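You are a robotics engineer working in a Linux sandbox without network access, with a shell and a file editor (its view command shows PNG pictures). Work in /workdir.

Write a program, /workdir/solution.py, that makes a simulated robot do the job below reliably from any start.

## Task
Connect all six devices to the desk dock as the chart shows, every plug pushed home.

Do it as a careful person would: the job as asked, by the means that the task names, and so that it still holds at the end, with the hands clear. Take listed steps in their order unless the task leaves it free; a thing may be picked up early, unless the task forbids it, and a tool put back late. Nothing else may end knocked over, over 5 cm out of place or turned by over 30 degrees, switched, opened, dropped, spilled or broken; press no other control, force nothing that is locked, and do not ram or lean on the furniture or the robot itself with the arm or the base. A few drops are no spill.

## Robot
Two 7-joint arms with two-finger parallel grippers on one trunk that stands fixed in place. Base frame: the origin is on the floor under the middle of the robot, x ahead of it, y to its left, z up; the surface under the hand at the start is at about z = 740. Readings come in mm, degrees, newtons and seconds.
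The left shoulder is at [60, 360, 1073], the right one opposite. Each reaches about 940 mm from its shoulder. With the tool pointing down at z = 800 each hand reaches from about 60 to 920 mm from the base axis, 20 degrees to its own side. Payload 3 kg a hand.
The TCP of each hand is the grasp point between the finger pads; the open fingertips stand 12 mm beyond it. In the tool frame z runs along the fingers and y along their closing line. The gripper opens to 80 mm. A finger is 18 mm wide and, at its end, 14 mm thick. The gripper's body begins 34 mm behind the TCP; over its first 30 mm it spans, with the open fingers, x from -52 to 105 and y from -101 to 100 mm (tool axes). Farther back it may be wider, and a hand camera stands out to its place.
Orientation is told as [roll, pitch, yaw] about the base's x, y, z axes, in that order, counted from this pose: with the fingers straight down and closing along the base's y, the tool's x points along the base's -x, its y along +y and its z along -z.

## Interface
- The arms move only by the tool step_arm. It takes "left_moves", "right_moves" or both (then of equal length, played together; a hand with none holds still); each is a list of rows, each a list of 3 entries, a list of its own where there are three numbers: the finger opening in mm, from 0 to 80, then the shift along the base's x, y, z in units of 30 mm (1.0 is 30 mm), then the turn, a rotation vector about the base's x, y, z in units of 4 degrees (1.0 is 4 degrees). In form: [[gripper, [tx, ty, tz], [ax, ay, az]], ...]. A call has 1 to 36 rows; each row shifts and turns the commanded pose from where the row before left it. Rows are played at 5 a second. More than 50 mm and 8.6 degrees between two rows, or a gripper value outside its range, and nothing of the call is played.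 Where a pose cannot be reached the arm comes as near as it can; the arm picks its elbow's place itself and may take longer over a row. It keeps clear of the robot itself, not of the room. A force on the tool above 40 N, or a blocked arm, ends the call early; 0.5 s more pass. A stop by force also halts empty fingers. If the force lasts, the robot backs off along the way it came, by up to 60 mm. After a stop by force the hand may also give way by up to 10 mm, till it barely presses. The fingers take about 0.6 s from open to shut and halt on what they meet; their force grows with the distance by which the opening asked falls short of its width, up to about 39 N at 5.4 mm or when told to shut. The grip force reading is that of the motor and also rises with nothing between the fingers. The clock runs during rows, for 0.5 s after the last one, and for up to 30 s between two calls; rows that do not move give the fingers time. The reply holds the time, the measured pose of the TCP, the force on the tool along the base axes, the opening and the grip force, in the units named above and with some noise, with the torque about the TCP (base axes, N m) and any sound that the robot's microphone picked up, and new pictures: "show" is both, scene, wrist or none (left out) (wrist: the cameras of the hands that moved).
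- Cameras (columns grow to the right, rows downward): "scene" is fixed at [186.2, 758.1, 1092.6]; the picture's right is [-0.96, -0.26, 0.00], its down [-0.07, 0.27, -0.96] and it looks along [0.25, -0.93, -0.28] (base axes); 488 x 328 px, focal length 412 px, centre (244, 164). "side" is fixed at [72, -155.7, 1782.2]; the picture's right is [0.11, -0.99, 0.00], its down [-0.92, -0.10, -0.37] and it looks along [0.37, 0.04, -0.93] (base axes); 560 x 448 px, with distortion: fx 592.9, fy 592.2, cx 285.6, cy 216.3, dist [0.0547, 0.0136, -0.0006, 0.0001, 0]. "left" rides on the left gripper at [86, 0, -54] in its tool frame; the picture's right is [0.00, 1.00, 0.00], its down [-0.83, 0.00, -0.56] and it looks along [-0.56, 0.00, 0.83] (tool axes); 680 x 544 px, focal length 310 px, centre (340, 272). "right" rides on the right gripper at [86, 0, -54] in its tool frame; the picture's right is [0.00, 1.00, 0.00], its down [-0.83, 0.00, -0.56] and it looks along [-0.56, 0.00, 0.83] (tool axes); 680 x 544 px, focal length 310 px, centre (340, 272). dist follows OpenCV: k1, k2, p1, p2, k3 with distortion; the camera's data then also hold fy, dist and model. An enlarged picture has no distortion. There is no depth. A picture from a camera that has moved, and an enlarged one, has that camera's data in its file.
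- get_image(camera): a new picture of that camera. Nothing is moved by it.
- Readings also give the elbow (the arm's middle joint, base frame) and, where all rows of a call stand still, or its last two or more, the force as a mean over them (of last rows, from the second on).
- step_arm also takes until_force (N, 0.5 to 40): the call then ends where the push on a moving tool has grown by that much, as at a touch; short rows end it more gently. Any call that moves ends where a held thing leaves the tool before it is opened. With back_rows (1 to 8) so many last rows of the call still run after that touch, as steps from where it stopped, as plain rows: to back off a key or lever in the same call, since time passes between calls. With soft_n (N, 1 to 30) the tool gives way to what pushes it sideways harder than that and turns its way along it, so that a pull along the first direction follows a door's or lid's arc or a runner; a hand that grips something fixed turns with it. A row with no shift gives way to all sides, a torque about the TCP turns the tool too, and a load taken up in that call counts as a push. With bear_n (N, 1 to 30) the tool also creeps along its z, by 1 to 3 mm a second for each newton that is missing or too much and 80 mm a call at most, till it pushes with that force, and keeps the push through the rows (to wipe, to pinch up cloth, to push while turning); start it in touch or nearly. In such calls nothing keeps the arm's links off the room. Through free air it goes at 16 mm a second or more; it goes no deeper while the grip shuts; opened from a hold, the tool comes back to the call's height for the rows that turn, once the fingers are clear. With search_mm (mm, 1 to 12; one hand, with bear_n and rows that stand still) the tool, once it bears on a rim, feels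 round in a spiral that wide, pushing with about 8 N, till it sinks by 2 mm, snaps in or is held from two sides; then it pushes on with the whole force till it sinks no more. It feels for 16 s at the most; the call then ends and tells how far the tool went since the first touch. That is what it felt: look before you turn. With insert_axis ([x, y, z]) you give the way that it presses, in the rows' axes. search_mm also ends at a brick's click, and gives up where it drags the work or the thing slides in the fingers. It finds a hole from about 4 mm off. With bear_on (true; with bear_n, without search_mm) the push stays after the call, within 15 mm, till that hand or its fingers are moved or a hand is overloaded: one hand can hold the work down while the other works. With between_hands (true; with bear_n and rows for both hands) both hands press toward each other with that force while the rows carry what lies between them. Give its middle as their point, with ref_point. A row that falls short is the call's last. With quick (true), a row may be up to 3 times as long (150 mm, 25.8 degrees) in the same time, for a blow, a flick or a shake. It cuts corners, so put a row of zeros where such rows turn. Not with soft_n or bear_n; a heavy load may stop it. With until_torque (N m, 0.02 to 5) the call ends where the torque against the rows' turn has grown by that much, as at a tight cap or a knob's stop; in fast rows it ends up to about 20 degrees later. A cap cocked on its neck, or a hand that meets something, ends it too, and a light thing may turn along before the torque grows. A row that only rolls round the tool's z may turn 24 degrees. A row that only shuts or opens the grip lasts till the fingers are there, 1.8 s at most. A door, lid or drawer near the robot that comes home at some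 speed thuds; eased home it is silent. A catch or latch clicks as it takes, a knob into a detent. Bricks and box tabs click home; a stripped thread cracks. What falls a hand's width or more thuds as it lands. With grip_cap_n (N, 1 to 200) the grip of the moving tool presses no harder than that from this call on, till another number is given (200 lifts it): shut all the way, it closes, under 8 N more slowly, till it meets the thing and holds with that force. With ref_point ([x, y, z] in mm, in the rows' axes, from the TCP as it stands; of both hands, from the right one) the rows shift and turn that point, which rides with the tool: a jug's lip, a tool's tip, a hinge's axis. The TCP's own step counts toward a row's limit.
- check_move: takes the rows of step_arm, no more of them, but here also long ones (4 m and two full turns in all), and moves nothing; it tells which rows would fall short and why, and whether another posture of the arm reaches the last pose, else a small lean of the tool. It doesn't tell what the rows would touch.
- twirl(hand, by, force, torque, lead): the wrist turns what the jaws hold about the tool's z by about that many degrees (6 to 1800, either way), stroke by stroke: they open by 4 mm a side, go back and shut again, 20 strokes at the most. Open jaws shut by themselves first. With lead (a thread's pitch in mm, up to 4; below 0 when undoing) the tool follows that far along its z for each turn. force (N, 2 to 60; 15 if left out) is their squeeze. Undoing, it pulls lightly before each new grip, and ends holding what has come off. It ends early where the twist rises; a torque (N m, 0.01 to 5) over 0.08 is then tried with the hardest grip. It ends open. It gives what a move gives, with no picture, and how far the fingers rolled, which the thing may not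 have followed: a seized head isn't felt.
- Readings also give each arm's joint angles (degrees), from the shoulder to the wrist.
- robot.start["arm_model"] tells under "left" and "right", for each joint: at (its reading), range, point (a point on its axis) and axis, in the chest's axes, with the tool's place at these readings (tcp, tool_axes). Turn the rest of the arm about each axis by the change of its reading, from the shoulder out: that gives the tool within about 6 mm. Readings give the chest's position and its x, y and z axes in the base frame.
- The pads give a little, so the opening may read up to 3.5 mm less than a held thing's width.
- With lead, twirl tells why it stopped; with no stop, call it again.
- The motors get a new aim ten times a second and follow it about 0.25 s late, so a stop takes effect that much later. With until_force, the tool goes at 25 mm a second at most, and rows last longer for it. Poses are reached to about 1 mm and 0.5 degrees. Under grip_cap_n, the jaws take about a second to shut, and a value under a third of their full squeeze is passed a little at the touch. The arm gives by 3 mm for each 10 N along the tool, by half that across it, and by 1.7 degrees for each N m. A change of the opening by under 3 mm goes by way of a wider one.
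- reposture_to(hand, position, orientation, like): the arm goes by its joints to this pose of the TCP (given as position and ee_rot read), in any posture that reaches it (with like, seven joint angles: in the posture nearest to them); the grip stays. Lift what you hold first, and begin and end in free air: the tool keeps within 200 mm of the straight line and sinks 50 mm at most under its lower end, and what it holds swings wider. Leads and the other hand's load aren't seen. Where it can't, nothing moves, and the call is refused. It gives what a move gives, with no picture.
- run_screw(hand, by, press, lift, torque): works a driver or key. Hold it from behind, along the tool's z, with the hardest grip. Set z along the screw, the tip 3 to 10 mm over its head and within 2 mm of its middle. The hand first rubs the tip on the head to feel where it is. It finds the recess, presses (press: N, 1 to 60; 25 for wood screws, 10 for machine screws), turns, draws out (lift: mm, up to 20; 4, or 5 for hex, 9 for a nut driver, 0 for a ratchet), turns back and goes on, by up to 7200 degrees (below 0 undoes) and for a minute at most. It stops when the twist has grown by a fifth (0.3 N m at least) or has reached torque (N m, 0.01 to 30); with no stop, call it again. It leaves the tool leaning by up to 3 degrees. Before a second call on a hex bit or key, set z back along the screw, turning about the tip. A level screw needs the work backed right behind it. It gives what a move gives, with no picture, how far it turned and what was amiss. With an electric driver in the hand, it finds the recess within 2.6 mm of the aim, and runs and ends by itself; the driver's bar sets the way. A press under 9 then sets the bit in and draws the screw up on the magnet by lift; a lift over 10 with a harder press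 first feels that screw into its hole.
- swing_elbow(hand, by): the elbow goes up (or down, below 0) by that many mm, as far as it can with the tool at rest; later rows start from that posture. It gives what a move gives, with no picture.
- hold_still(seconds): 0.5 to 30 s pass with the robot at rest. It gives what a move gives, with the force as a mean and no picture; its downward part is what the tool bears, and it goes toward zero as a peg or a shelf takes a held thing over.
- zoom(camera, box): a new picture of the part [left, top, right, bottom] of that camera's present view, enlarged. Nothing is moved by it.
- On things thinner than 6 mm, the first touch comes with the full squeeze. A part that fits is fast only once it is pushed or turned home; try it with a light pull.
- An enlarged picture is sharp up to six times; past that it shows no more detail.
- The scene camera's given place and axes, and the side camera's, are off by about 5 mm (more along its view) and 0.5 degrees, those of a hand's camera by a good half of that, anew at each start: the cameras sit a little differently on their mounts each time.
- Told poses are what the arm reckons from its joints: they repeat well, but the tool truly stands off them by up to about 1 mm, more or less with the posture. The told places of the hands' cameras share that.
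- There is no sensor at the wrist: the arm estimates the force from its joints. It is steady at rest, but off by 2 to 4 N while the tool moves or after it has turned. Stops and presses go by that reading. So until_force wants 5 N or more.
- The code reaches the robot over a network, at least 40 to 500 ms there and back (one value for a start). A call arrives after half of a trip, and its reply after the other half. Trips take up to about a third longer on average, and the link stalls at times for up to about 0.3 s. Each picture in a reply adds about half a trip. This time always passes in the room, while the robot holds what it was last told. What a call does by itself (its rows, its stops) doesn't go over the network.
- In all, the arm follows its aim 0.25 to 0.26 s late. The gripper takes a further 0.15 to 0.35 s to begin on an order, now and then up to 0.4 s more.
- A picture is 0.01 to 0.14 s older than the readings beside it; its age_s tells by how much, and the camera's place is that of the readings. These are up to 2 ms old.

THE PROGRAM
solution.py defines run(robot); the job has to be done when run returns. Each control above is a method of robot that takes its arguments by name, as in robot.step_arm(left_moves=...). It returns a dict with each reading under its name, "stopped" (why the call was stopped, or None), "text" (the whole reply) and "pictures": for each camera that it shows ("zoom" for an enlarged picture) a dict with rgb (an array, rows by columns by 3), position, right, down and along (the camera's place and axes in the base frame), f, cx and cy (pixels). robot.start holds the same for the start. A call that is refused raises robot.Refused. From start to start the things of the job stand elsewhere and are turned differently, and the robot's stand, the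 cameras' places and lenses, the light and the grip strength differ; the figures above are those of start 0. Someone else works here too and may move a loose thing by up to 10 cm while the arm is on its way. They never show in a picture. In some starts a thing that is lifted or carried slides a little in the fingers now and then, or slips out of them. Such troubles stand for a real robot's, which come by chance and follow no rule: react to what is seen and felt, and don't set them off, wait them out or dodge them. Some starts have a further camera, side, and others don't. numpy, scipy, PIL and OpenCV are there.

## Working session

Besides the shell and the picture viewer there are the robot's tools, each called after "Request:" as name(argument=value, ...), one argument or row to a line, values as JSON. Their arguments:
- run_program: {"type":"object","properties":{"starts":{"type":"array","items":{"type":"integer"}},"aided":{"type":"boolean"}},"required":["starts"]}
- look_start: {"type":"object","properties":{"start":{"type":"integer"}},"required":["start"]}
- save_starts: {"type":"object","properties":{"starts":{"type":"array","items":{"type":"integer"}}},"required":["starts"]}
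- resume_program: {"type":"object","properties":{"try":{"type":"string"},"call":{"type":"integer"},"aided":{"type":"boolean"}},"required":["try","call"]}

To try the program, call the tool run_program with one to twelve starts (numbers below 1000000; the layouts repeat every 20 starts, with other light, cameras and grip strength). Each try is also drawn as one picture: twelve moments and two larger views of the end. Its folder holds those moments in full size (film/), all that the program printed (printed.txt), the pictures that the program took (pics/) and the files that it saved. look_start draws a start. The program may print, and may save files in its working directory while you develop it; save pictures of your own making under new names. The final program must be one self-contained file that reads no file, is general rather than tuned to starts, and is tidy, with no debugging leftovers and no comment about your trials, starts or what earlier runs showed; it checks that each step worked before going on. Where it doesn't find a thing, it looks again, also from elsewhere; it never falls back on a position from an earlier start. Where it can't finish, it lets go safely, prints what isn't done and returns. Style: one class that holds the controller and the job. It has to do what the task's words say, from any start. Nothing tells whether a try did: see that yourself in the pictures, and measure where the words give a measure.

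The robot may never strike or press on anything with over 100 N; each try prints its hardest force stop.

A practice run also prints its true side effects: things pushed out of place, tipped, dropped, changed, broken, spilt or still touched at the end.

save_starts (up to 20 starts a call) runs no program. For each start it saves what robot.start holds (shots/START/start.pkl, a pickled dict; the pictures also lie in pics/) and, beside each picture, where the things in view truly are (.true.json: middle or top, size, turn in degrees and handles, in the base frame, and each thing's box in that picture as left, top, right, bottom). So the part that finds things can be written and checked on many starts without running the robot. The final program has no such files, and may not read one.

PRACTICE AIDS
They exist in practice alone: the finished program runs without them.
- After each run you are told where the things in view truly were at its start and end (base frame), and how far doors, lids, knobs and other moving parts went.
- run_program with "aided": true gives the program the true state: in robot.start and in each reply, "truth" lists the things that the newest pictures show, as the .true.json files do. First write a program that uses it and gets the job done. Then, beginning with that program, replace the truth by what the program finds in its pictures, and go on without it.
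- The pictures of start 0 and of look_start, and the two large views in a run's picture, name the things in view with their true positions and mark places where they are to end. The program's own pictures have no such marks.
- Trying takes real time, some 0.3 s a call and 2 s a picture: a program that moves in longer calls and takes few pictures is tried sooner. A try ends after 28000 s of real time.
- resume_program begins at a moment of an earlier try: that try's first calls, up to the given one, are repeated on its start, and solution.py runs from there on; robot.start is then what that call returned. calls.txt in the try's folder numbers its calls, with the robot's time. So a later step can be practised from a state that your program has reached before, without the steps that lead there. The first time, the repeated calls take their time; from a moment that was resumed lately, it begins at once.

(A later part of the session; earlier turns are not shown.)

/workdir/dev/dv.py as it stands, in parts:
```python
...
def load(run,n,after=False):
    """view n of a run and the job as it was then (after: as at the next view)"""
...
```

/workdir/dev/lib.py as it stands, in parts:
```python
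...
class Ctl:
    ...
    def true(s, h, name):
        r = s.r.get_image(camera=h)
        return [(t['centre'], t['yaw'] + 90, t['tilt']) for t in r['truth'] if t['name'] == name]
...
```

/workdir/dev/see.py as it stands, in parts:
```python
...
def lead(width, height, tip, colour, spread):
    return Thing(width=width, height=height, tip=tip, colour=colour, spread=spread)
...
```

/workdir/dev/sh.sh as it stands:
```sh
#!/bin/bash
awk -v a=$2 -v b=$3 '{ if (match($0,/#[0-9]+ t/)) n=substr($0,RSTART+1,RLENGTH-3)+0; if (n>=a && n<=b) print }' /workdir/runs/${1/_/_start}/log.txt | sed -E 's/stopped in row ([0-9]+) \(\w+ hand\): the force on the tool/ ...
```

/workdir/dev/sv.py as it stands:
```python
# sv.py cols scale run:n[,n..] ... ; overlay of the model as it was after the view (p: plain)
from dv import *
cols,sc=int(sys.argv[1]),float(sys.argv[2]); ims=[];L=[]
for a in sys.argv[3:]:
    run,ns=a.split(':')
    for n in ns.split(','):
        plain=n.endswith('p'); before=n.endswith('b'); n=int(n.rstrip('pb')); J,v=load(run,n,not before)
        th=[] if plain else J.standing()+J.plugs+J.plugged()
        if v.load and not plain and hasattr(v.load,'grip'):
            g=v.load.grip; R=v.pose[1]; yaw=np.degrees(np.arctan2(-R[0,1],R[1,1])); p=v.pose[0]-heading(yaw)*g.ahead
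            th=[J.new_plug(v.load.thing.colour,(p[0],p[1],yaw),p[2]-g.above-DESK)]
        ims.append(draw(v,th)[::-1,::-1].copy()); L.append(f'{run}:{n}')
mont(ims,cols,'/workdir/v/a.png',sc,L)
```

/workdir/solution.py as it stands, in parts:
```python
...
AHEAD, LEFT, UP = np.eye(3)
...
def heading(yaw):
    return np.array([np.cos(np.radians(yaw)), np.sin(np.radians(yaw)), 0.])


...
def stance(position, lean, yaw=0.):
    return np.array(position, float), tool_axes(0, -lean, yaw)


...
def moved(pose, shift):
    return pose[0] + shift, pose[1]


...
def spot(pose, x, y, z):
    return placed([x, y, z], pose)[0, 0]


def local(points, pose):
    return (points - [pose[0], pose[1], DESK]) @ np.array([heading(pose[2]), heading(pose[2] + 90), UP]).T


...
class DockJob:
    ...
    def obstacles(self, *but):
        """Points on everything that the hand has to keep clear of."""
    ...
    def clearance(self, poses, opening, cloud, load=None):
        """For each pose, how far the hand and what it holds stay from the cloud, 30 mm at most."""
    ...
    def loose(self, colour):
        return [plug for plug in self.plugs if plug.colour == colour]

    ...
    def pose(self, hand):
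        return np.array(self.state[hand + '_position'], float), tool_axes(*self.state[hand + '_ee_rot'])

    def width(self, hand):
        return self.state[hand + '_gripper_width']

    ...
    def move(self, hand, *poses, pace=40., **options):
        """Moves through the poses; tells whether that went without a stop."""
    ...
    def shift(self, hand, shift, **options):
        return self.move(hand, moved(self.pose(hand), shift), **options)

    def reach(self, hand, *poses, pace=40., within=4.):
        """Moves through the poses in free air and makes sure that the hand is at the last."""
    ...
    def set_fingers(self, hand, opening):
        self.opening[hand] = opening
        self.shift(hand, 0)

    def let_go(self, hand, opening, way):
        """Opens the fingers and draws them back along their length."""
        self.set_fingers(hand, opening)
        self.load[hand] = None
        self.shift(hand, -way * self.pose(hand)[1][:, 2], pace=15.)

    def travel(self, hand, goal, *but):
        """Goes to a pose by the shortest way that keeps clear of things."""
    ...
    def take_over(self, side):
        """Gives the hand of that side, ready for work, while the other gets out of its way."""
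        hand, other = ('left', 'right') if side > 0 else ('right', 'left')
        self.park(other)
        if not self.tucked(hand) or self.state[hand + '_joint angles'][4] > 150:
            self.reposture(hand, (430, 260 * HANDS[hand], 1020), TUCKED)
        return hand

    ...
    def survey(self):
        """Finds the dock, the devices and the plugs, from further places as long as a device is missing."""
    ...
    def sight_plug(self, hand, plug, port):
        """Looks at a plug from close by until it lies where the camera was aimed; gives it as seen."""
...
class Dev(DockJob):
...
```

View /workdir/v/a.png

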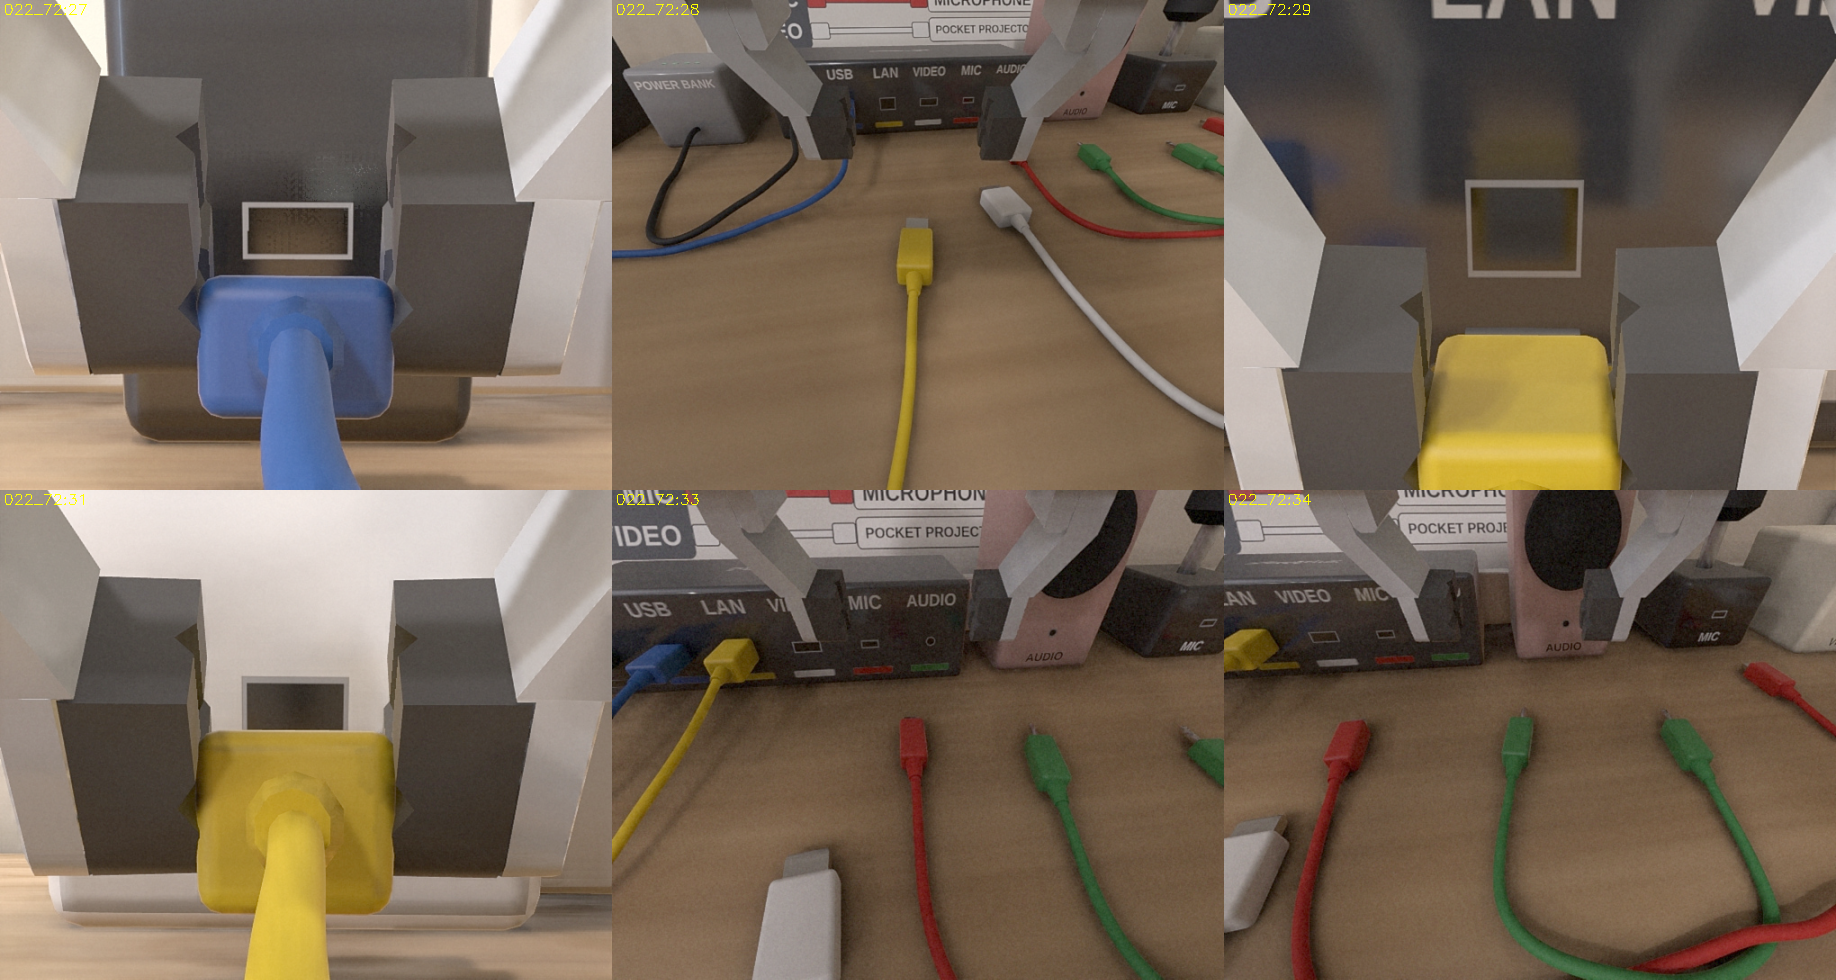

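```bash
cd /workdir/dev; python sv.py 3 0.9 022_72:32p,36p,38p,39,40,50p
```

```text
(no output)
```

View /workdir/v/a.png

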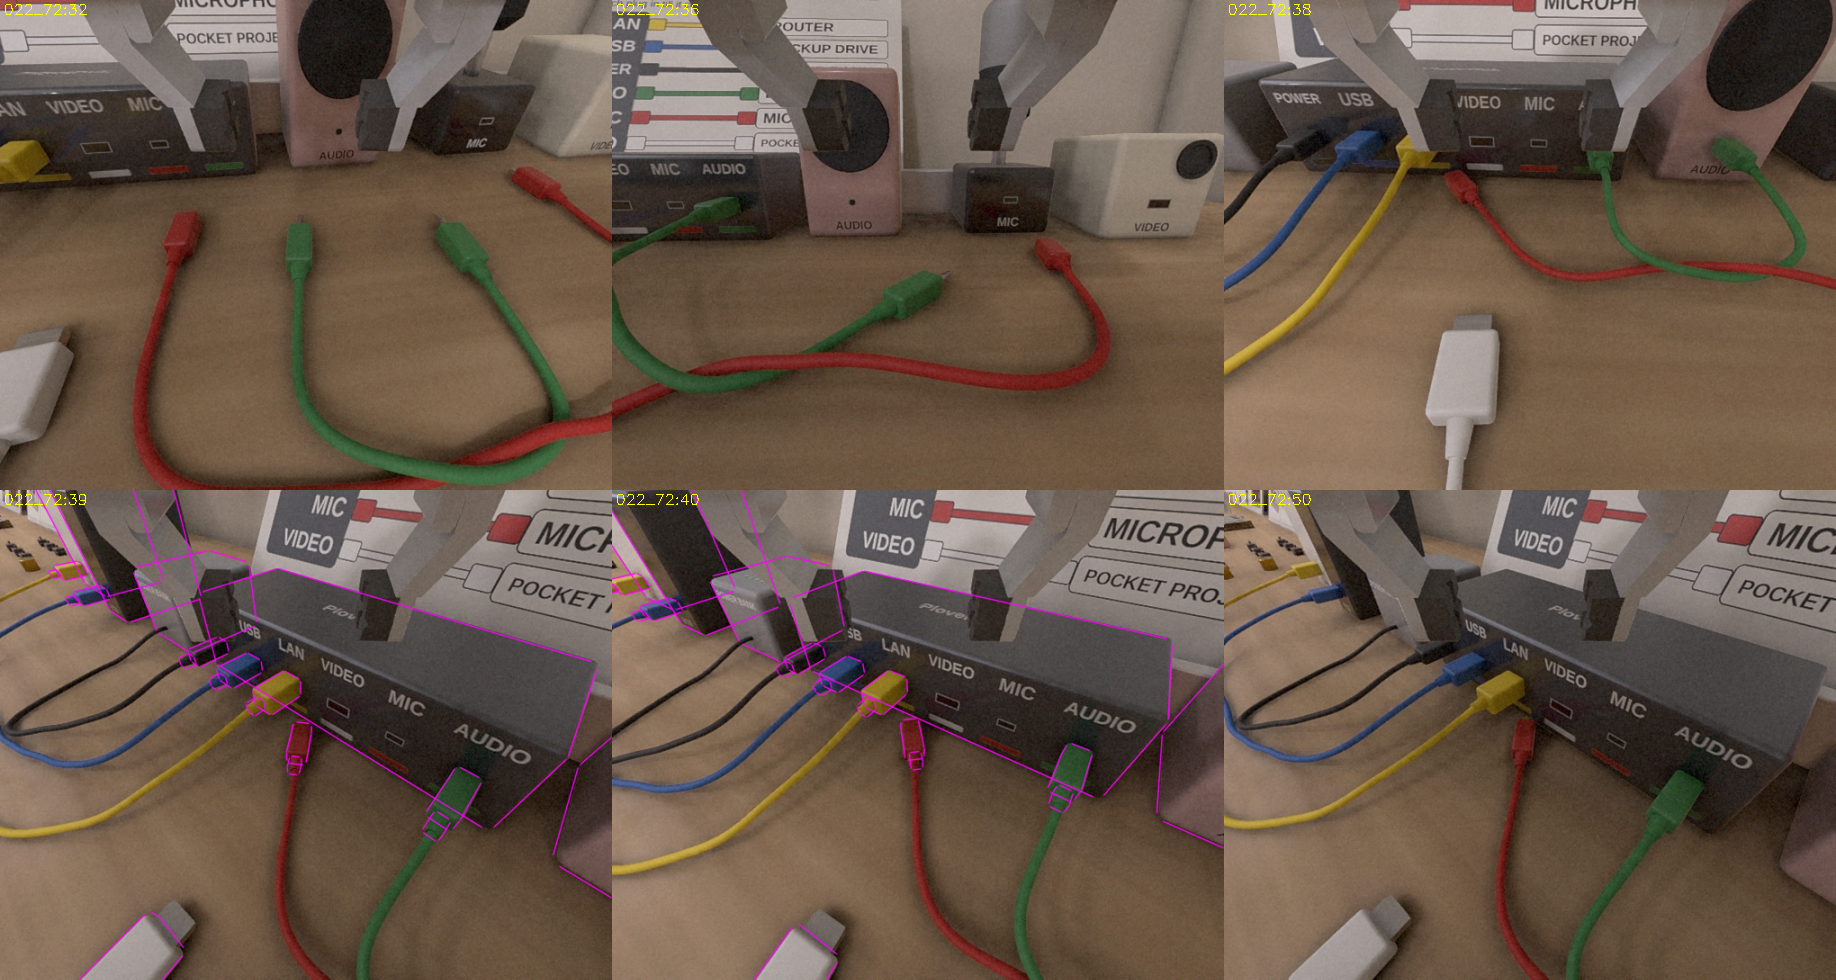

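```bash
cd /workdir/dev; grep -nE "NEXT|WAY|lay down|TROUBLE|sighted|pick|gripped|INSERT|VIEW|port |pop|inspect|draped" ../runs/022_start91/log.txt | sed -n '24,200p' | sed -E 's/namespace//; s/np.float64//; s/above=\([0-9.]+\), //; s/cpu [0-9]+//' | cut -c1-130 | head -120
```

```text
164:pick green (lean=14, ahead=-20, width=12, opening=26, crossed=np.False_) [ 0. -0.  0.]
170:gripped -0.3 ahead -20.0 high 0.7 [-0.7, 0.4, -0.1]
171:draped 0
176:VIEW 21 #89 
177:port green dock -0.4 -0.2 1.0
180:INSERT green dock snap True short [ 0.6 -0.2  0.1] [-21.1, 0.9, 3.3] False snap
183:NEXT green speaker bla10 blu165 blu305 yel290 yel430 whi295 whi435 red155 red295 gre0
186:VIEW 22 #95 
192:sighted green [ 495.1 -249.9   -2.5] -> [ 497.4 -255.1  -16.5] 0.83
193:pick green (lean=36, ahead=-26, width=12, opening=26, crossed=np.False_) [ 0. -0.  0.]
199:gripped -0.3 ahead -25.6 high 0.5 [1.1, 0.5, -0.9]
200:draped 0
205:VIEW 23 #103 
206:port green speaker 0.0 -0.2 1.0
209:INSERT green speaker snap True short [1.5 0.2 0.1] [-22.6, 1.3, 1.1] False snap
212:NEXT black dock bla10 blu165 blu305 yel290 yel430 whi155 whi295 red15 red155
219:VIEW 24 #112 
224:sighted black [442.   42.9  -9. ] -> [446.9  42.9  -9.5] 0.72
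225:pick black (lean=14, ahead=-20, width=12, opening=26, crossed=np.False_) [ 0. -0.  0.]
231:gripped -0.3 ahead -19.4 high 0.3 [-1.4, 1.7, 0.0]
232:draped 0
237:VIEW 25 #120 
238:port black dock 0.4 0.7 1.0
242:INSERT black dock snap True short [-1.4 -0.4  0.2] [-11.8, 2.7, 0.1] False snap
245:NEXT blue dock blu0 blu140 yel140 yel280 whi165 whi305 red25 red165
248:VIEW 26 #127 
253:sighted blue [491.3  -5.1  -1.5] -> [490.8  -4.2  -1.5] 0.87
256:VIEW 27 #129 
261:sighted blue [490.8  -4.2  -1.5] -> [490.5  -4.   -1.5] 0.88
262:pick blue (lean=14, ahead=-42, width=7.0, opening=21.0, crossed=np.False_) [ 0. -0.  0.]
269:gripped -7.0 ahead -42.4 high 1.0 [0.8, -2.4, 4.9]
273:gripped -7.0 ahead -42.0 high 1.7 [0.3, -1.2, 2.3]
276:TROUBLE the fingers did not close on the blue plug alone
277:NEXT red dock blu50 blu140 yel140 yel280 whi165 whi305 red25 red165
284:VIEW 28 #144 
289:sighted red [ 427.1 -102.1    9. ] -> [427.5 -99.7  16. ] 0.79
290:pick red (lean=14, ahead=-20, width=12, opening=26, crossed=np.True_) [0. 0. 0.]
297:gripped -0.3 ahead -19.5 high 2.2 [-0.1, 2.5, 1.2]
298:draped 34
304:VIEW 29 #154 
305:port red dock -0.2 0.2 1.0
309:INSERT red dock snap True short [-0.1 -0.2 -0.1] [-19.7, -0.8, 3.6] False snap
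312:NEXT red microphone blu60 blu150 yel150 yel290 whi140 whi280 red0
315:VIEW 30 #161 
318:sighted red [ 480.6 -324.2   13.5] -> [ 482.  -325.8    7.5] 0.8
319:pick red (lean=32, ahead=-24, width=12, opening=26, crossed=np.False_) [0. 0. 0.]
325:gripped -0.2 ahead -24.0 high 0.4 [0.0, -0.1, 0.2]
326:draped 0
331:VIEW 31 #169 
332:port red microphone -0.9 -0.2 1.0
335:INSERT red microphone snap True short [-0.7  0.6 -0.1] [-14.4, -0.6, 2.5] False snap
338:NEXT white dock blu60 blu150 yel150 yel290 whi0 whi140
341:VIEW 32 #175 
347:VIEW 33 #177 
351:sighted white [532.8 -93.    0. ] -> [534.1 -91.7   0. ] 0.52
352:pick white (lean=22, ahead=-24, width=20, opening=29.0, crossed=np.False_) [0. 0. 0.]
358:gripped -0.8 ahead -24.1 high -0.1 [-0.4, 1.0, 1.2]
359:draped 0
364:VIEW 34 #185 
365:port white dock 0.0 -0.2 0.99
370:INSERT white dock snap True short [0.2 0.2 0. ] [-18.6, -0.7, 3.4] False snap
373:NEXT white projector blu60 blu150 yel150 yel290 whi0
376:VIEW 35 #193 
379:sighted white [ 459.3 -488.4   -2. ] -> [ 460.5 -486.3   -3. ] 0.56
380:pick white (lean=14, ahead=-20, width=20, opening=34, crossed=np.False_) [ 0. -0.  0.]
387:gripped -0.8 ahead -20.6 high 0.3 [-1.6, -1.0, 0.5]
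388:draped 0
393:VIEW 36 #202 
394:port white projector -0.2 -0.2 0.99
398:INSERT white projector snap True short [0.9 0.6 0. ] [-17.2, 0.5, 1.8] False snap
401:NEXT blue dock blu60 blu150 yel150 yel290
408:VIEW 37 #212 
411:sighted blue [492.3   9.3   3.5] -> [493.2   8.8   4. ] 0.88
412:pick blue (lean=14, ahead=-20, width=16, opening=30, crossed=np.True_) [25.9  1.8  0. ]
419:gripped -0.8 ahead -20.4 high 0.1 [-0.7, -1.2, -1.4]
420:draped 27
426:VIEW 38 #222 
427:port blue dock 0.3 0.5 0.83
430:INSERT blue dock snap True short [-0.5  0.2  0.2] [-17.4, 7.7, 2.2] False snap
433:NEXT blue drive blu0 yel140 yel280
436:VIEW 39 #228 
439:sighted blue [487.9 226.6   1. ] -> [489.3 227.9   4. ] 0.89
440:pick blue (lean=36, ahead=-24, width=16, opening=30, crossed=np.False_) [0. 0. 0.]
446:gripped -0.8 ahead -24.0 high 0.2 [-0.8, -0.6, 0.1]
447:draped 0
452:VIEW 40 #236 
453:port blue drive 0.0 1.0 1.0
458:INSERT blue drive snap True short [-0.5 -0.3  0.2] [-12.3, 0.3, -0.8] False snap
461:NEXT yellow dock yel0 yel140
464:VIEW 41 #244 
466:sighted yellow [492.3 -35.3   3.5] -> [491.9 -34.6   2.5] 0.66
467:pick yellow (lean=14, ahead=-20, width=16, opening=30, crossed=np.True_) [0. 0. 0.]
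473:gripped -0.7 ahead -19.8 high 2.0 [-1.1, 3.4, 4.8]
474:draped 0
479:VIEW 42 #252 
480:port yellow dock 6.6 -2.6 0.58
483:TROUBLE the left hand was stopped: stopped in row 2 (left hand): the force on the tool passed its limit at 46 N (the readings 
484:lay down yellow ((44.082134313945915), array([489.2, -46.6,   0. ]))
492:NEXT yellow dock yel50 yel140
494:    #261 t546.1 l n2 p[470.4, -49.3, 813.2] r[-0.5, -13.9, -0.3] F[4.2, 2.1, 1.7] w43.8 el[33, 70, 1220] q[-70, -55, 120, 121,
495:VIEW 43 #262 
497:sighted yellow [489.2 -46.6   0. ] -> [492.7 -47.7   1. ] 0.6
498:pick yellow (lean=14, ahead=-20, width=16, opening=30, crossed=np.False_) [0. 0. 0.]
506:TROUBLE the fingers did not close on the yellow plug alone
507:NEXT yellow dock yel100 yel140
510:VIEW 44 #270 
512:sighted yellow [492.7 -47.7   1. ] -> [491.1 -48.8   1.5] 0.58
513:pick yellow (lean=14, ahead=-20, width=16, opening=30, crossed=np.False_) [26.   0.7  0. ]
522:gripped -0.4 ahead -18.8 high 0.4 [0.7, 1.5, 2.7]
523:draped 30
529:VIEW 45 #282 
530:port yellow dock -6.6 -1.2 0.43
531:TROUBLE the yellow port of the dock is not where it was
532:lay down yellow ((63.64472596354667), array([489.2, -52.3,   0. ]))
539:NEXT yellow router yel150 yel140
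542:VIEW 46 #289 
544:sighted yellow [485.7 335.7  -3. ] -> [486.  336.5   2. ] 0.78
545:pick yellow (lean=36, ahead=-24, width=16, opening=30, crossed=np.False_) [0. 0. 0.]
552:gripped -0.8 ahead -24.6 high 1.2 [0.5, 0.4, 3.7]
553:draped 0
```

```bash
cd /workdir/dev; python sv.py 3 0.9 022_91:24p,26,27,37p,41,42p
```

```text
(no output)
```

View /workdir/v/a.png

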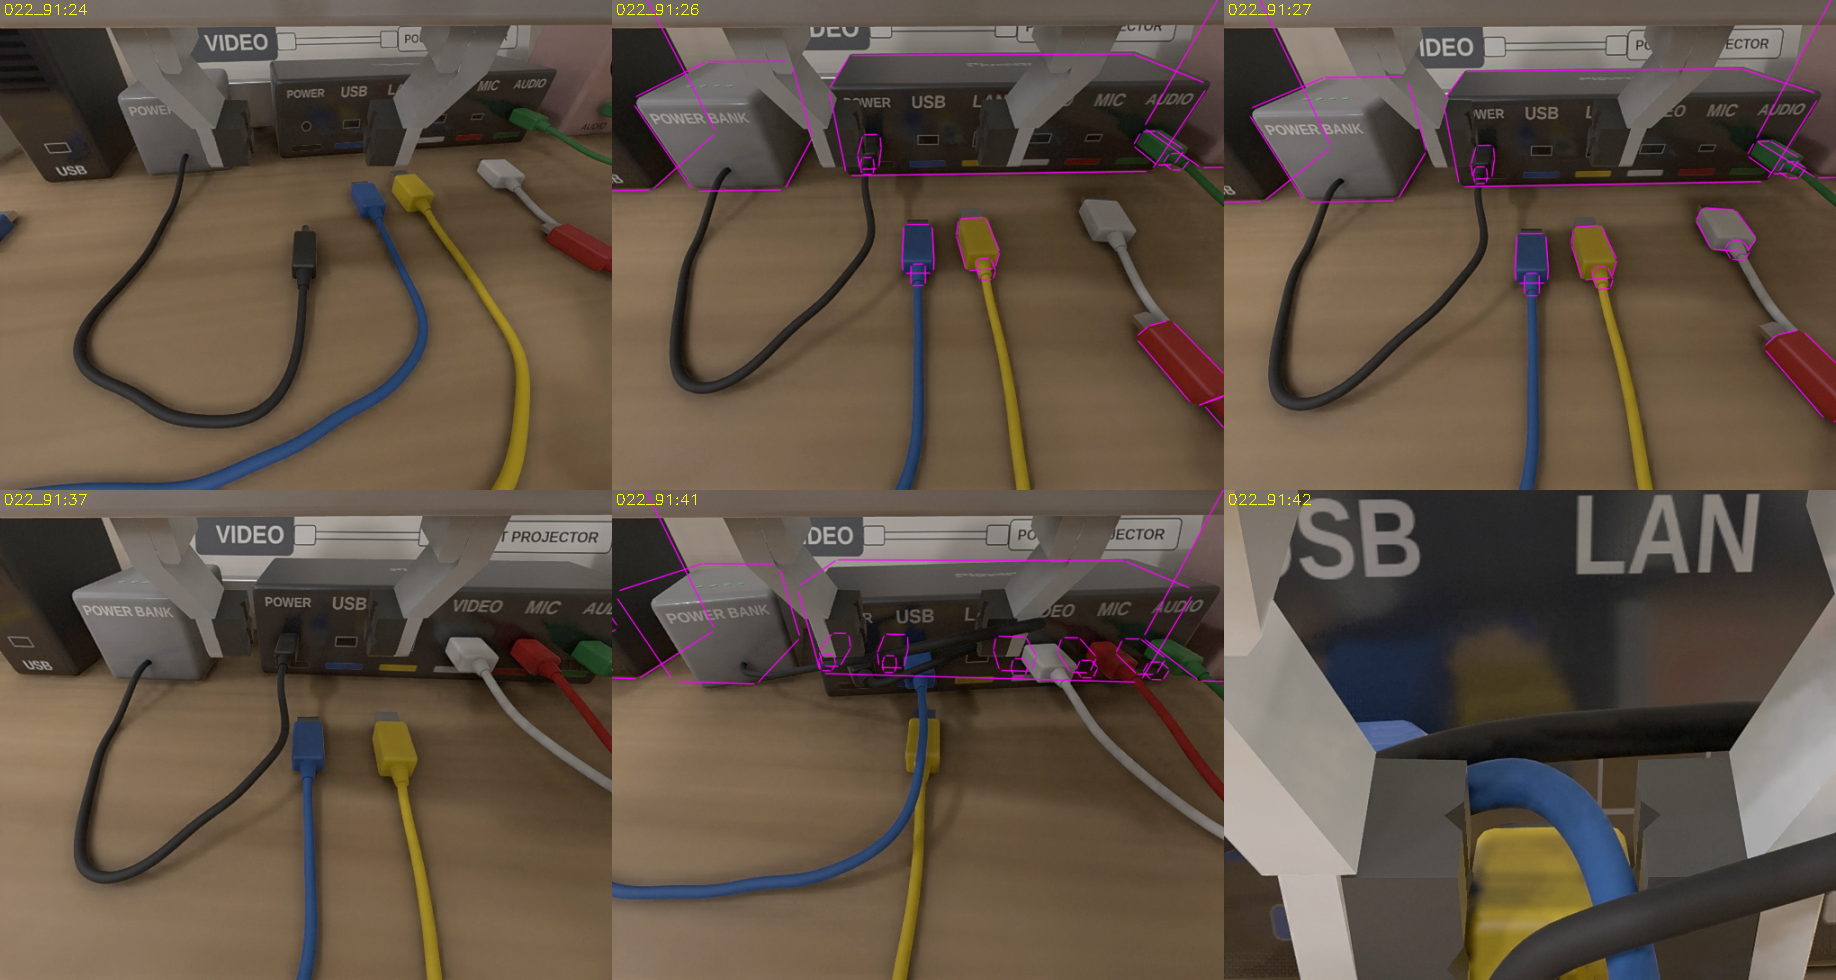

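```bash
cd /workdir/runs; for f in 01[4-9]*/log.txt 02*/log.txt; do grep -A12 -E "^pick.*ahead=-4" $f | grep -E "^pick|gripped|TROUBLE" | sed -E 's/namespace//; s/np.float64//; s/above=\([0-9.]+\), //' | cut -c1-110 | sed "s|^|${f%/*} |"; done | head -40; cd ../dev; bash sh.sh 022_91 129 140 150
```

```text
017_start43 pick red (lean=14, ahead=-42, width=7.0, opening=21.0, crossed=np.False_)
017_start43 gripped -7.0 ahead -41.8 high -0.7 [0.4, 1.1, -0.6]
017_start43 gripped -4.3 ahead -41.9 high 3.8 [-0.7, -0.8, -0.9]
017_start43 pick red (lean=14, ahead=-44, width=7.0, opening=16.0, crossed=np.False_)
017_start43 gripped -7.0 ahead -42.9 high -0.0 [-0.6, -0.3, -1.1]
017_start43 gripped -4.0 ahead -44.2 high 4.2 [-0.8, -0.9, -0.4]
018_start51 pick yellow (lean=14, ahead=-42, width=7.0, opening=16.0, crossed=np.False_)
018_start51 gripped -1.5 ahead -41.2 high 0.3 [-0.4, 0.4, -0.7]
019_start55 pick white (lean=14, ahead=-42, width=7.0, opening=21.0, crossed=np.False_)
019_start55 gripped -0.7 ahead -41.7 high -0.0 [0.9, 0.0, 0.0]
019_start63 pick black (lean=14, ahead=-42, width=7.0, opening=16.0, crossed=np.False_)
019_start63 gripped -7.0 ahead -41.6 high -0.2 [-0.2, -1.0, 3.3]
019_start63 gripped -7.0 ahead -41.3 high 2.9 [0.1, -0.8, 1.0]
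020_start61 pick black (lean=14, ahead=-42, width=7.0, opening=21.0, crossed=np.True_)
020_start61 gripped -4.5 ahead -42.0 high 1.4 [1.4, 2.7, 5.0]
020_start61 gripped -4.7 ahead -41.7 high 2.1 [0.0, 1.9, 3.5]
020_start67 pick black (lean=14, ahead=-44, width=7.0, opening=16.0, crossed=np.False_)
020_start67 gripped -1.9 ahead -43.5 high 0.1 [0.3, 0.4, 0.1]
020_start71 pick yellow (lean=14, ahead=-44, width=7.0, opening=21.0, crossed=np.False_)
020_start71 gripped -2.2 ahead -44.4 high 0.7 [-1.1, 0.3, -2.1]
022_start91 pick blue (lean=14, ahead=-42, width=7.0, opening=21.0, crossed=np.False_) [ 0. -0.  0.]
022_start91 gripped -7.0 ahead -42.4 high 1.0 [0.8, -2.4, 4.9]
022_start91 gripped -7.0 ahead -42.0 high 1.7 [0.3, -1.2, 2.3]
#130 t283.6 l n2 p[448.8, -2.6, 778.1] r[0.1, -14.0, -1.5] F[-0.1, 1.1, 0.2] w20.7  
#131 t285.0 l n2 p[449.1, -3.2, 768.6] r[0.1, -14.0, -1.5] F[-1.5, 1.5, 0.7] w20.7  
#132 t286.5 l n2 p[448.5, -2.5, 769.1] r[-0.3, -14.1, -1.4] F[-1.1, 1.3, 1.7] w20.7  
#133 t288.8 l n6 p[448.1, -3.5, 756.4] r[0.2, -14.0, -1.5] F[0.4, -2.2, -1.4] w20.7  
#134 t290.6 l n2 p[448.1, -4.0, 758.5] r[0.1, -14.1, -1.5] F[0.8, -2.4, 4.9] w0.0  
gripped -7.0 ahead -42.4 high 1.0 [0.8, -2.4, 4.9]
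#135 t292.8 l n2 p[448.2, -3.9, 758.8] r[0.1, -14.0, -1.5] F[-0.1, -2.8, 0.8] w21.1  
#136 t294.4 l n2 p[448.5, -2.3, 757.1] r[0.1, -14.0, -1.5] F[0.6, -1.0, -1.5] w21.1  
#137 t296.3 l n2 p[448.3, -2.7, 758.0] r[0.0, -13.5, -1.5] F[0.3, -1.2, 2.3] w0.0  
gripped -7.0 ahead -42.0 high 1.7 [0.3, -1.2, 2.3]
#138 t298.1 l n2 p[448.1, -3.1, 757.8] r[0.0, -13.6, -1.5] F[-0.5, -2.5, 1.5] w20.8  
#139 t300.1 l n4 p[440.1, -1.6, 791.0] r[0.0, -13.5, -1.5] F[0.8, -0.7, -0.5] w21.1  
TROUBLE the fingers did not close on the blue plug alone
NEXT red dock blu50 blu140 yel140 yel280 whi165 whi305 red25 red165
travel left [[440.0, -2.0, 1000.0]] lean 0 lack -18.0 ends [30. 30.]
#140 t302.3 l n6 p[440.6, -1.8, 999.7] r[-0.2, -0.5, 0.2] F[-1.2, -3.3, -1.6] w21.1  
```

```bash
cd /workdir; cat dev/dbg.py; python - <<'E'
import json,glob
f=sorted(glob.glob('/workdir/shots/*/pics/*left*.true.json'))[0]
d=json.load(open(f)); print(json.dumps(d)[:1500])
E
```

```text
# ---- development wrapper
import pickle, time, traceback
np.set_printoptions(suppress=True, precision=1, linewidth=250)
class Tap:
    def __init__(s, robot, log):
        s.r, s.log, s.start, s.Refused, s.n, s.truth = robot, log, robot.start, robot.Refused, 0, None
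    def __getattr__(s, name):
        def call(**kw):
            r = getattr(s.r, name)(**kw); s.n += 1
            s.truth = r.get('truth')
            if 'time' in r and 'left_position' in r:
                hs = [h for h in HANDS if h + '_moves' in kw or kw.get('hand') == h] or ['left']
                ex = [l[:150] for l in r['text'].split('\n') if not any(l.startswith(k) for k in ("time", "left_", "right_", "chest", "left joints", "right joints", "stops so", "head pan"))]
                for h in hs:
                    s.log.write(f"    #{s.n} t{r['time']} {h[0]} n{len(kw.get(h + '_moves', []))} p{r[h + '_position']} r{r[h + '_ee_rot']} F{r[h + '_wrist_force']} w{r[h + '_gripper_width']} el{[round(e) for e in r[h + '_elbow']]} q{[round(e) for e in r[h + '_joint angles']]} {r['stopped'] or ''} {ex or ''}\n")
            return r
        return call
class Dev(DockJob):
    def __init__(s, robot):
        s.log = open('log.txt', 'w', buffering=1); s.nv = 0
        super().__init__(Tap(robot, s.log))
    def note(s, *a):
        s.log.write(' '.join(str(x) for x in a) + '\n')
    def snapshot(s):
        return pickle.loads(pickle.dumps(dict(dev={k: (d.pose, d.seated) for k, d in s.devices.items()}, plugs=[(p.colour, p.pose, getattr(p, 'quality', 0)) for p in s.plugs], filled=[p.filled for p in s.ports], rail=s.rail, middle=s.middle, mount=s.mount, grey=s.grey, cables=s.cables.astype(np.float32)[:4000])))
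    def develop(s, view):
        d = dict(vars(view)); d['rgb'] = cv2.imencode('.jpg', view.rgb[:, :, ::-1], [cv2.IMWRITE_JPEG_QUALITY, 97, cv2.IMWRITE_JPEG_SAMPLING_FACTOR, cv2.IMWRITE_JPEG_SAMPLING_FACTOR_444])[1]
        view = super().develop(view)
        pickle.dump(dict(view=d, job=s.snapshot(), truth=s.robot.truth), open(f'v{s.nv:03d}.pkl', 'wb'))
        s.note(f'VIEW {s.nv} #{s.robot.n} cpu {time.process_time():.0f}'); s.nv += 1
        return view
def run(robot):
    job = Dev(robot)
    try:
        job.work()
    except Exception:
        print(traceback.format_exc()[-1200:])
    print('t', job.state['time'], 'views', job.nv, 'calls', job.robot.n)
    job.note('END', job.snapshot()['dev'])
{"time_s": 0.0, "things": [{"name": "yellow lead", "centre": [311.0, 77.0, 742.0], "corners": [[285.0, 245.0, 742.0], [316.0, -82.0, 742.0], [436.0, -95.0, 747.0], [390.0, 273.0, 747.0]], "top_z": 747.0}, {"name": "yellow plug", "centre": [458.0, -92.0, 747.0], "size": [16.0, 14.0, 50.0], "yaw": -83.0, "tilt": 90, "foot_top_z": [740.0, 754.0], "box": [58, 0, 99, 49]}, {"name": "yellow plug", "centre": [413.0, 276.0, 747.0], "size": [16.0, 14.0, 50.0], "yaw": -83.0, "tilt": 90, "foot_top_z": [740.0, 754.0]}, {"name": "blue lead", "centre": [376.0, 76.0, 743.0], "corners": [[356.0, -25.0, 743.0], [440.0, -42.0, 745.0], [459.0, 187.0, 745.0], [377.0, 182.0, 742.0]], "top_z": 746.0, "box": [356, 0, 361, 14]}, {"name": "blue plug", "centre": [461.0, -43.0, 745.0], "size": [16.0, 11.0, 46.0], "yaw": -93.0, "tilt": 90, "foot_top_z": [740.0, 751.0], "box": [114, 0, 142, 48]}, {"name": "blue plug", "centre": [480.0, 187.0, 745.0], "size": [16.0, 11.0, 46.0], "yaw": -92.0, "tilt": 90, "foot_top_z": [740.0, 751.0], "box": [349, 14, 366, 70]}, {"name": "black lead", "centre": [393.0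, 82.0, 745.0], "corners": [[344.0, 41.0, 742.0], [401.0, 25.0, 745.0], [499.0, 89.0, 756.0], [354.0, 118.0, 746.0]], "top_z": 757.0, "box": [262, 0, 276, 64]}, {"name": "black plug", "centre": [422.0, 22.0, 745.0], "size": [12.0, 11.0, 46.0], "yaw": -96.0, "tilt": 90, "foot_top_z": [740.0, 751.0]}, {"name": "green lead", "centre": [381.0, -279.0, 745.0], "corners": [[351.0, -250.0, 747.0], [385.0, -318.0, 744
```

```bash
cd /workdir/dev; cat build.py; cat > x1.py <<'E'
# experiment: two ways to drag a plug
src=''.join(open(f'/workdir/dev/{f}.py').read() for f in ('p1','p2','dbg'))
src+='''
def run(robot):
    J=Dev(robot); J.survey()
    k=0
    for side in (1,-1):
      hand=J.take_over(side)
      for plug in [p for p in J.plugs if (p.pose[1]-J.middle)*side>0 and abs(p.pose[1]-J.middle)<330][:4]:
        try:
            plug=min(J.loose(plug.colour),key=lambda p:np.abs(p.pose-plug.pose)[:2].sum())
            plug=J.sight_plug(hand,plug,None); before=plug.pose.copy(); k+=1
            mode=('A2','B','A3','B6')[(k+int(J.middle))%4]
            if mode[0]=='A':
                goal=stance(spot(plug.pose,-52,0,11.7),0,plug.pose[2]); J.opening[hand]=18.
            else:
                lean=14 if mode=='B' else 4
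                goal=stance(spot(plug.pose,-12,0,plug.lead.height+12*np.cos(np.radians(lean))+9*np.sin(np.radians(lean))),lean,plug.pose[2]); J.opening[hand]=0.
            if J.clearance([goal],J.opening[hand],J.obstacles(plug))[0]<1: continue
            J.travel(hand,moved(goal,22*UP),plug); J.reach(hand,moved(goal,8*UP),within=1)
            J.move(hand,moved(goal,-3*UP),pace=1.5,until_force=5)
            z=J.pose(hand)[0][2]-goal[0][2]; F=J.state[hand+'_wrist_force']
            if mode[0]=='A':
                J.move(hand,moved(goal,.3*UP)); J.set_fingers(hand,float(mode[1]))
            w=J.width(hand)
            J.shift(hand,-35*heading(plug.pose[2]),pace=5.)
            w2=J.width(hand); F2=J.state[hand+'_wrist_force']
            J.let_go(hand,18. if mode[0]=='A' else 0.,30)
            plug.pose=np.r_[spot(before,-20,0,0)[:2],before[2]]
            plug=J.sight_plug(hand,plug,None)
            print(mode,plug.colour,'z',round(z,1),F,'w',w,w2,F2,'moved',local(spot(plug.pose,0,0,0),before)[:2].round(),round(plug.pose[2]-before[2]))
        except RuntimeError as e: print(plug.colour,e)
'''
open('/workdir/solution.py','w').write(src)
E
python x1.py
```

```text
import sys
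src=open('/workdir/dev/p1.py').read()+open('/workdir/dev/p2.py').read()
if sys.argv[1:]==['final']:
    src=''.join(l for l in src.splitlines(True) if not l.rstrip().endswith('#D'))
else:
    src+=open('/workdir/dev/dbg.py').read()
compile(src,'solution.py','exec')
open('/workdir/solution.py','w').write(src); print(len(src.splitlines()),'lines')
```

Request:
run_program(
  starts=[21,22,24,27],
)

```text
start 21: the program ran to its end; ended at 172 s after 86 calls; force stops 2, the hardest at 40 N; side effects: none; picture: runs/023_start21/film.png
truly, at the start (base frame, mm): yellow lead middle [307.0, 144.0, 742.0]; yellow plug middle [443.0, -34.0, 747.0], turned -86.0 degrees; yellow plug middle [421.0, 336.0, 747.0], turned -87.0 degrees; blue lead middle [430.0, 151.0, 742.0]; blue plug middle [511.0, 38.0, 745.0], turned -83.0 degrees; blue plug middle [483.0, 267.0, 745.0], turned -83.0 degrees; black lead middle [388.0, 102.0, 744.0]; black plug middle [415.0, 36.0, 746.0], turned -98.0 degrees; green lead middle [418.0, -257.0, 743.0]; green plug middle [477.0, -202.0, 745.0], turned -82.0 degrees; green plug middle [490.0, -294.0, 745.0], turned -82.0 degrees; red lead middle [392.0, -251.0, 742.0]; red plug middle [513.0, -166.0, 745.0], turned -106.0 degrees; red plug middle [449.0, -388.0, 745.0], turned -106.0 degrees; white lead middle [318.0, -281.0, 742.0]; white plug middle [410.0, -77.0, 745.0], turned -81.0 degrees
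truly, at the end (base frame, mm): yellow lead middle [307.0, 143.0, 742.0]; yellow plug middle [443.0, -34.0, 747.0], turned -86.0 degrees; yellow plug middle [421.0, 336.0, 747.0], turned -87.0 degrees; blue lead middle [419.0, 144.0, 742.0]; blue plug middle [511.0, 38.0, 745.0], turned -82.0 degrees; blue plug middle [448.0, 266.0, 745.0], turned -76.0 degrees; black lead middle [379.0, 110.0, 744.0]; black plug middle [383.0, 39.0, 745.0], turned -107.0 degrees; green lead middle [403.0, -267.0, 743.0]; green plug middle [446.0, -203.0, 745.0], turned -73.0 degrees; green plug middle [487.0, -293.0, 745.0], turned -78.0 degrees; red lead middle [392.0, -251.0, 742.0]; red plug middle [513.0, -166.0, 745.0], turned -106.0 degrees; red plug middle [449.0, -388.0, 745.0], turned -106.0 degrees; white lead middle [305.0, -283.0, 742.0]; white plug middle [376.0, -81.0, 745.0], turned -81.0 degrees
A3 black z 0.6 [0.2, -0.3, 2.5] w 3.6 3.6 [2.7, -1.4, 1.4] moved [-35.  -4.] -10
A2 blue z 0.7 [0.5, -1.0, 1.3] w 3.6 3.6 [3.2, 0.6, 1.6] moved [-35.   5.] 6
B yellow z 0.3 [1.2, 1.0, 0.8] w 0.0 0.0 [1.2, 0.5, -0.9] moved [-1.  0.] 0
A3 white z 0.7 [-0.7, -0.3, -0.7] w 3.6 3.6 [-0.9, 0.1, -1.9] moved [-36.   1.] 1
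A2 green z 0.7 [0.5, -0.2, 0.8] w 3.6 3.6 [-0.5, -1.0, -0.5] moved [-32.   5.] 12
B green z 0.5 [0.3, -1.0, 0.8] w 0.0 0.0 [0.4, -0.1, 0.0] moved [-2.  1.] 5

start 22: the program ran to its end; ended at 170 s after 102 calls; force stops 0; side effects: none; picture: runs/023_start22/film.png
truly, at the start (base frame, mm): yellow lead middle [432.0, 244.0, 743.0]; yellow plug middle [571.0, 66.0, 747.0], turned -87.0 degrees; yellow plug middle [545.0, 436.0, 747.0], turned -86.0 degrees; blue lead middle [426.0, 237.0, 743.0]; blue plug middle [499.0, 107.0, 745.0], turned -100.0 degrees; blue plug middle [538.0, 335.0, 745.0], turned -102.0 degrees; black lead middle [542.0, 276.0, 744.0]; black plug middle [545.0, 205.0, 745.0], turned -118.0 degrees; green lead middle [457.0, -87.0, 746.0]; green plug middle [519.0, -41.0, 746.0], turned -89.0 degrees; green plug middle [528.0, -122.0, 746.0], turned -82.0 degrees; red lead middle [492.0, -129.0, 742.0]; red plug middle [584.0, -13.0, 745.0], turned -90.0 degrees; red plug middle [586.0, -244.0, 745.0], turned -89.0 degrees; white lead middle [391.0, -171.0, 742.0]; white plug middle [470.0, 39.0, 745.0], turned -77.0 degrees
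truly, at the end (base frame, mm): yellow lead middle [414.0, 250.0, 743.0]; yellow plug middle [533.0, 71.0, 747.0], turned -90.0 degrees; yellow plug middle [545.0, 436.0, 747.0], turned -86.0 degrees; blue lead middle [410.0, 242.0, 743.0]; blue plug middle [466.0, 111.0, 745.0], turned -100.0 degrees; blue plug middle [537.0, 335.0, 745.0], turned -101.0 degrees; black lead middle [542.0, 276.0, 744.0]; black plug middle [544.0, 206.0, 745.0], turned -118.0 degrees; green lead middle [428.0, -78.0, 745.0]; green plug middle [500.0, -40.0, 746.0], turned -96.0 degrees; green plug middle [488.0, -124.0, 746.0], turned -88.0 degrees; red lead middle [471.0, -125.0, 742.0]; red plug middle [580.0, -14.0, 745.0], turned -87.0 degrees; red plug middle [551.0, -245.0, 745.0], turned -93.0 degrees; white lead middle [391.0, -171.0, 742.0]; white plug middle [470.0, 39.0, 745.0], turned -77.0 degrees
B6 black z 0.1 [0.1, 0.5, 0.4] w 0.0 0.0 [-1.8, 1.3, -0.3] moved [-3.  0.] 1
A2 blue z 0.7 [-0.6, 1.4, -0.8] w 2.3 2.3 [-0.5, -0.2, 1.4] moved [-33.  -2.] 0
B blue z 0.1 [1.0, 0.1, 2.0] w 0.0 0.0 [1.3, 1.7, -1.3] moved [-2. -0.] 1
A3 yellow z 0.7 [0.5, 1.0, 1.6] w 3.6 3.6 [3.2, 2.6, 4.3] moved [-36.   2.] 6
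B6 red z 0.2 [-0.7, -0.6, -0.9] w 0.0 0.0 [0.1, -0.1, -0.6] moved [-1.  0.] 0
A2 red z 0.6 [0.0, -0.2, 0.4] w 2.3 2.3 [0.1, 0.7, 1.6] moved [-35.  -0.] 6
B green z 0.1 [-0.6, -0.2, -0.3] w 0.0 0.0 [-0.1, 0.4, -1.4] moved [-16.   2.] 5
A3 green z 0.7 [-0.8, -0.6, -0.1] w 4.0 2.6 [0.3, 0.1, -0.4] moved [-36.  -1.] -4

start 24: the program ran to its end; ended at 175 s after 106 calls; force stops 2, the hardest at 40 N; side effects: none; picture: runs/023_start24/film.png
truly, at the start (base frame, mm): yellow lead middle [335.0, 135.0, 742.0]; yellow plug middle [466.0, -48.0, 747.0], turned -89.0 degrees; yellow plug middle [458.0, 323.0, 747.0], turned -89.0 degrees; blue lead middle [338.0, 106.0, 742.0]; blue plug middle [448.0, 5.0, 745.0], turned -82.0 degrees; blue plug middle [414.0, 234.0, 745.0], turned -83.0 degrees; black lead middle [409.0, 141.0, 744.0]; black plug middle [429.0, 73.0, 745.0], turned -104.0 degrees; green lead middle [375.0, -222.0, 743.0]; green plug middle [431.0, -164.0, 745.0], turned -78.0 degrees; green plug middle [449.0, -254.0, 745.0], turned -78.0 degrees; red lead middle [338.0, -213.0, 742.0]; red plug middle [456.0, -122.0, 745.0], turned -104.0 degrees; red plug middle [402.0, -347.0, 745.0], turned -104.0 degrees; white lead middle [307.0, -290.0, 742.0]; white plug middle [381.0, -79.0, 745.0], turned -76.0 degrees
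truly, at the end (base frame, mm): yellow lead middle [330.0, 132.0, 742.0]; yellow plug middle [465.0, -48.0, 747.0], turned -89.0 degrees; yellow plug middle [457.0, 323.0, 747.0], turned -84.0 degrees; blue lead middle [324.0, 103.0, 742.0]; blue plug middle [447.0, 5.0, 745.0], turned -81.0 degrees; blue plug middle [383.0, 232.0, 745.0], turned -83.0 degrees; black lead middle [400.0, 149.0, 744.0]; black plug middle [395.0, 77.0, 745.0], turned -115.0 degrees; green lead middle [375.0, -222.0, 743.0]; green plug middle [430.0, -164.0, 745.0], turned -78.0 degrees; green plug middle [449.0, -254.0, 745.0], turned -78.0 degrees; red lead middle [306.0, -206.0, 742.0]; red plug middle [426.0, -117.0, 745.0], turned -101.0 degrees; red plug middle [368.0, -339.0, 745.0], turned -106.0 degrees; white lead middle [296.0, -292.0, 742.0]; white plug middle [353.0, -85.0, 745.0], turned -76.0 degrees
A3 black z 0.8 [-0.4, 2.3, 0.1] w 2.5 3.8 [-1.1, -0.1, 3.6] moved [-34.  -5.] -10
B6 blue z 0.5 [-0.9, 0.1, 1.9] w 0.0 0.0 [0.6, 0.0, 0.2] moved [-1.  0.] 0
A2 blue z 0.8 [0.2, -0.1, -0.6] w 12.0 3.5 [-0.3, -1.2, -1.6] moved [-31.   2.] 0
B yellow z 0.5 [-0.9, -0.2, -0.3] w 0.0 0.0 [2.5, 1.2, -0.7] moved [-1. -0.] 1
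A3 white z 4.0 [-2.5, 0.2, 2.0] w 4.5 3.8 [3.2, 2.5, 10.2] moved [-29.   1.] 0
B6 red z -0.3 [0.1, -0.2, 2.0] w 0.0 0.0 [1.0, 0.4, 1.7] moved [-0. -1.] -4
A2 red z 0.6 [0.4, -1.0, 0.1] w 2.2 2.2 [-1.3, -0.3, -0.5] moved [-36.  -1.] 0
B green z -0.2 [0.2, -0.1, 1.6] w 0.0 0.0 [-0.6, 0.2, 0.9] moved [-0.  0.] 0

start 27: the program ran to its end; ended at 166 s after 102 calls; force stops 0; side effects: none; picture: runs/023_start27/film.png
truly, at the start (base frame, mm): yellow lead middle [274.0, 212.0, 740.0]; yellow plug middle [341.0, -2.0, 747.0], turned -106.0 degrees; yellow plug middle [446.0, 354.0, 747.0], turned -106.0 degrees; blue lead middle [393.0, 163.0, 742.0]; blue plug middle [488.0, 47.0, 745.0], turned -90.0 degrees; blue plug middle [488.0, 278.0, 745.0], turned -90.0 degrees; black lead middle [450.0, 138.0, 744.0]; black plug middle [488.0, 79.0, 745.0], turned -87.0 degrees; green lead middle [376.0, -174.0, 743.0]; green plug middle [438.0, -122.0, 745.0], turned -85.0 degrees; green plug middle [446.0, -214.0, 745.0], turned -85.0 degrees; red lead middle [374.0, -182.0, 742.0]; red plug middle [480.0, -79.0, 745.0], turned -97.0 degrees; red plug middle [452.0, -308.0, 745.0], turned -97.0 degrees; white lead middle [318.0, -233.0, 742.0]; white plug middle [425.0, -36.0, 745.0], turned -85.0 degrees
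truly, at the end (base frame, mm): yellow lead middle [273.0, 212.0, 739.0]; yellow plug middle [341.0, -1.0, 747.0], turned -106.0 degrees; yellow plug middle [446.0, 354.0, 747.0], turned -106.0 degrees; blue lead middle [377.0, 160.0, 742.0]; blue plug middle [488.0, 47.0, 745.0], turned -90.0 degrees; blue plug middle [453.0, 278.0, 745.0], turned -90.0 degrees; black lead middle [439.0, 144.0, 744.0]; black plug middle [455.0, 75.0, 745.0], turned -97.0 degrees; green lead middle [376.0, -174.0, 743.0]; green plug middle [438.0, -122.0, 745.0], turned -85.0 degrees; green plug middle [446.0, -214.0, 745.0], turned -85.0 degrees; red lead middle [358.0, -180.0, 742.0]; red plug middle [480.0, -79.0, 745.0], turned -97.0 degrees; red plug middle [416.0, -306.0, 745.0], turned -94.0 degrees; white lead middle [305.0, -234.0, 742.0]; white plug middle [390.0, -39.0, 745.0], turned -85.0 degrees
A2 black z 0.7 [-0.4, 0.8, 1.1] w 3.8 3.8 [1.3, -1.1, -0.5] moved [-36.  -4.] -8
B blue z 0.1 [0.7, 0.1, 1.4] w 0.0 0.0 [0.1, -0.7, -1.3] moved [0. 0.] 0
A3 blue z 0.6 [-1.4, -0.4, 2.7] w 3.8 3.8 [1.4, -0.6, -0.1] moved [-35.   0.] 0
B6 yellow z 0.3 [0.1, 1.0, -0.7] w 0.0 0.0 [-0.4, 0.6, 0.2] moved [-2.  1.] 0
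A2 white z 0.6 [-0.8, -0.6, -0.7] w 3.8 3.8 [0.2, -1.1, -1.2] moved [-36.   0.] 0
B red z 0.3 [0.4, -1.2, 0.1] w 0.0 0.0 [2.0, -1.4, -1.2] moved [0. 2.] 8
A3 red z 0.6 [-0.1, -0.2, 0.5] w 3.8 3.8 [3.4, 0.1, 1.5] moved [-37.  -1.] -1
B6 green z 0.1 [-5.2, -1.3, 7.4] w 0.0 0.0 [0.6, -0.8, -0.7] moved [-1. -2.] -5
```

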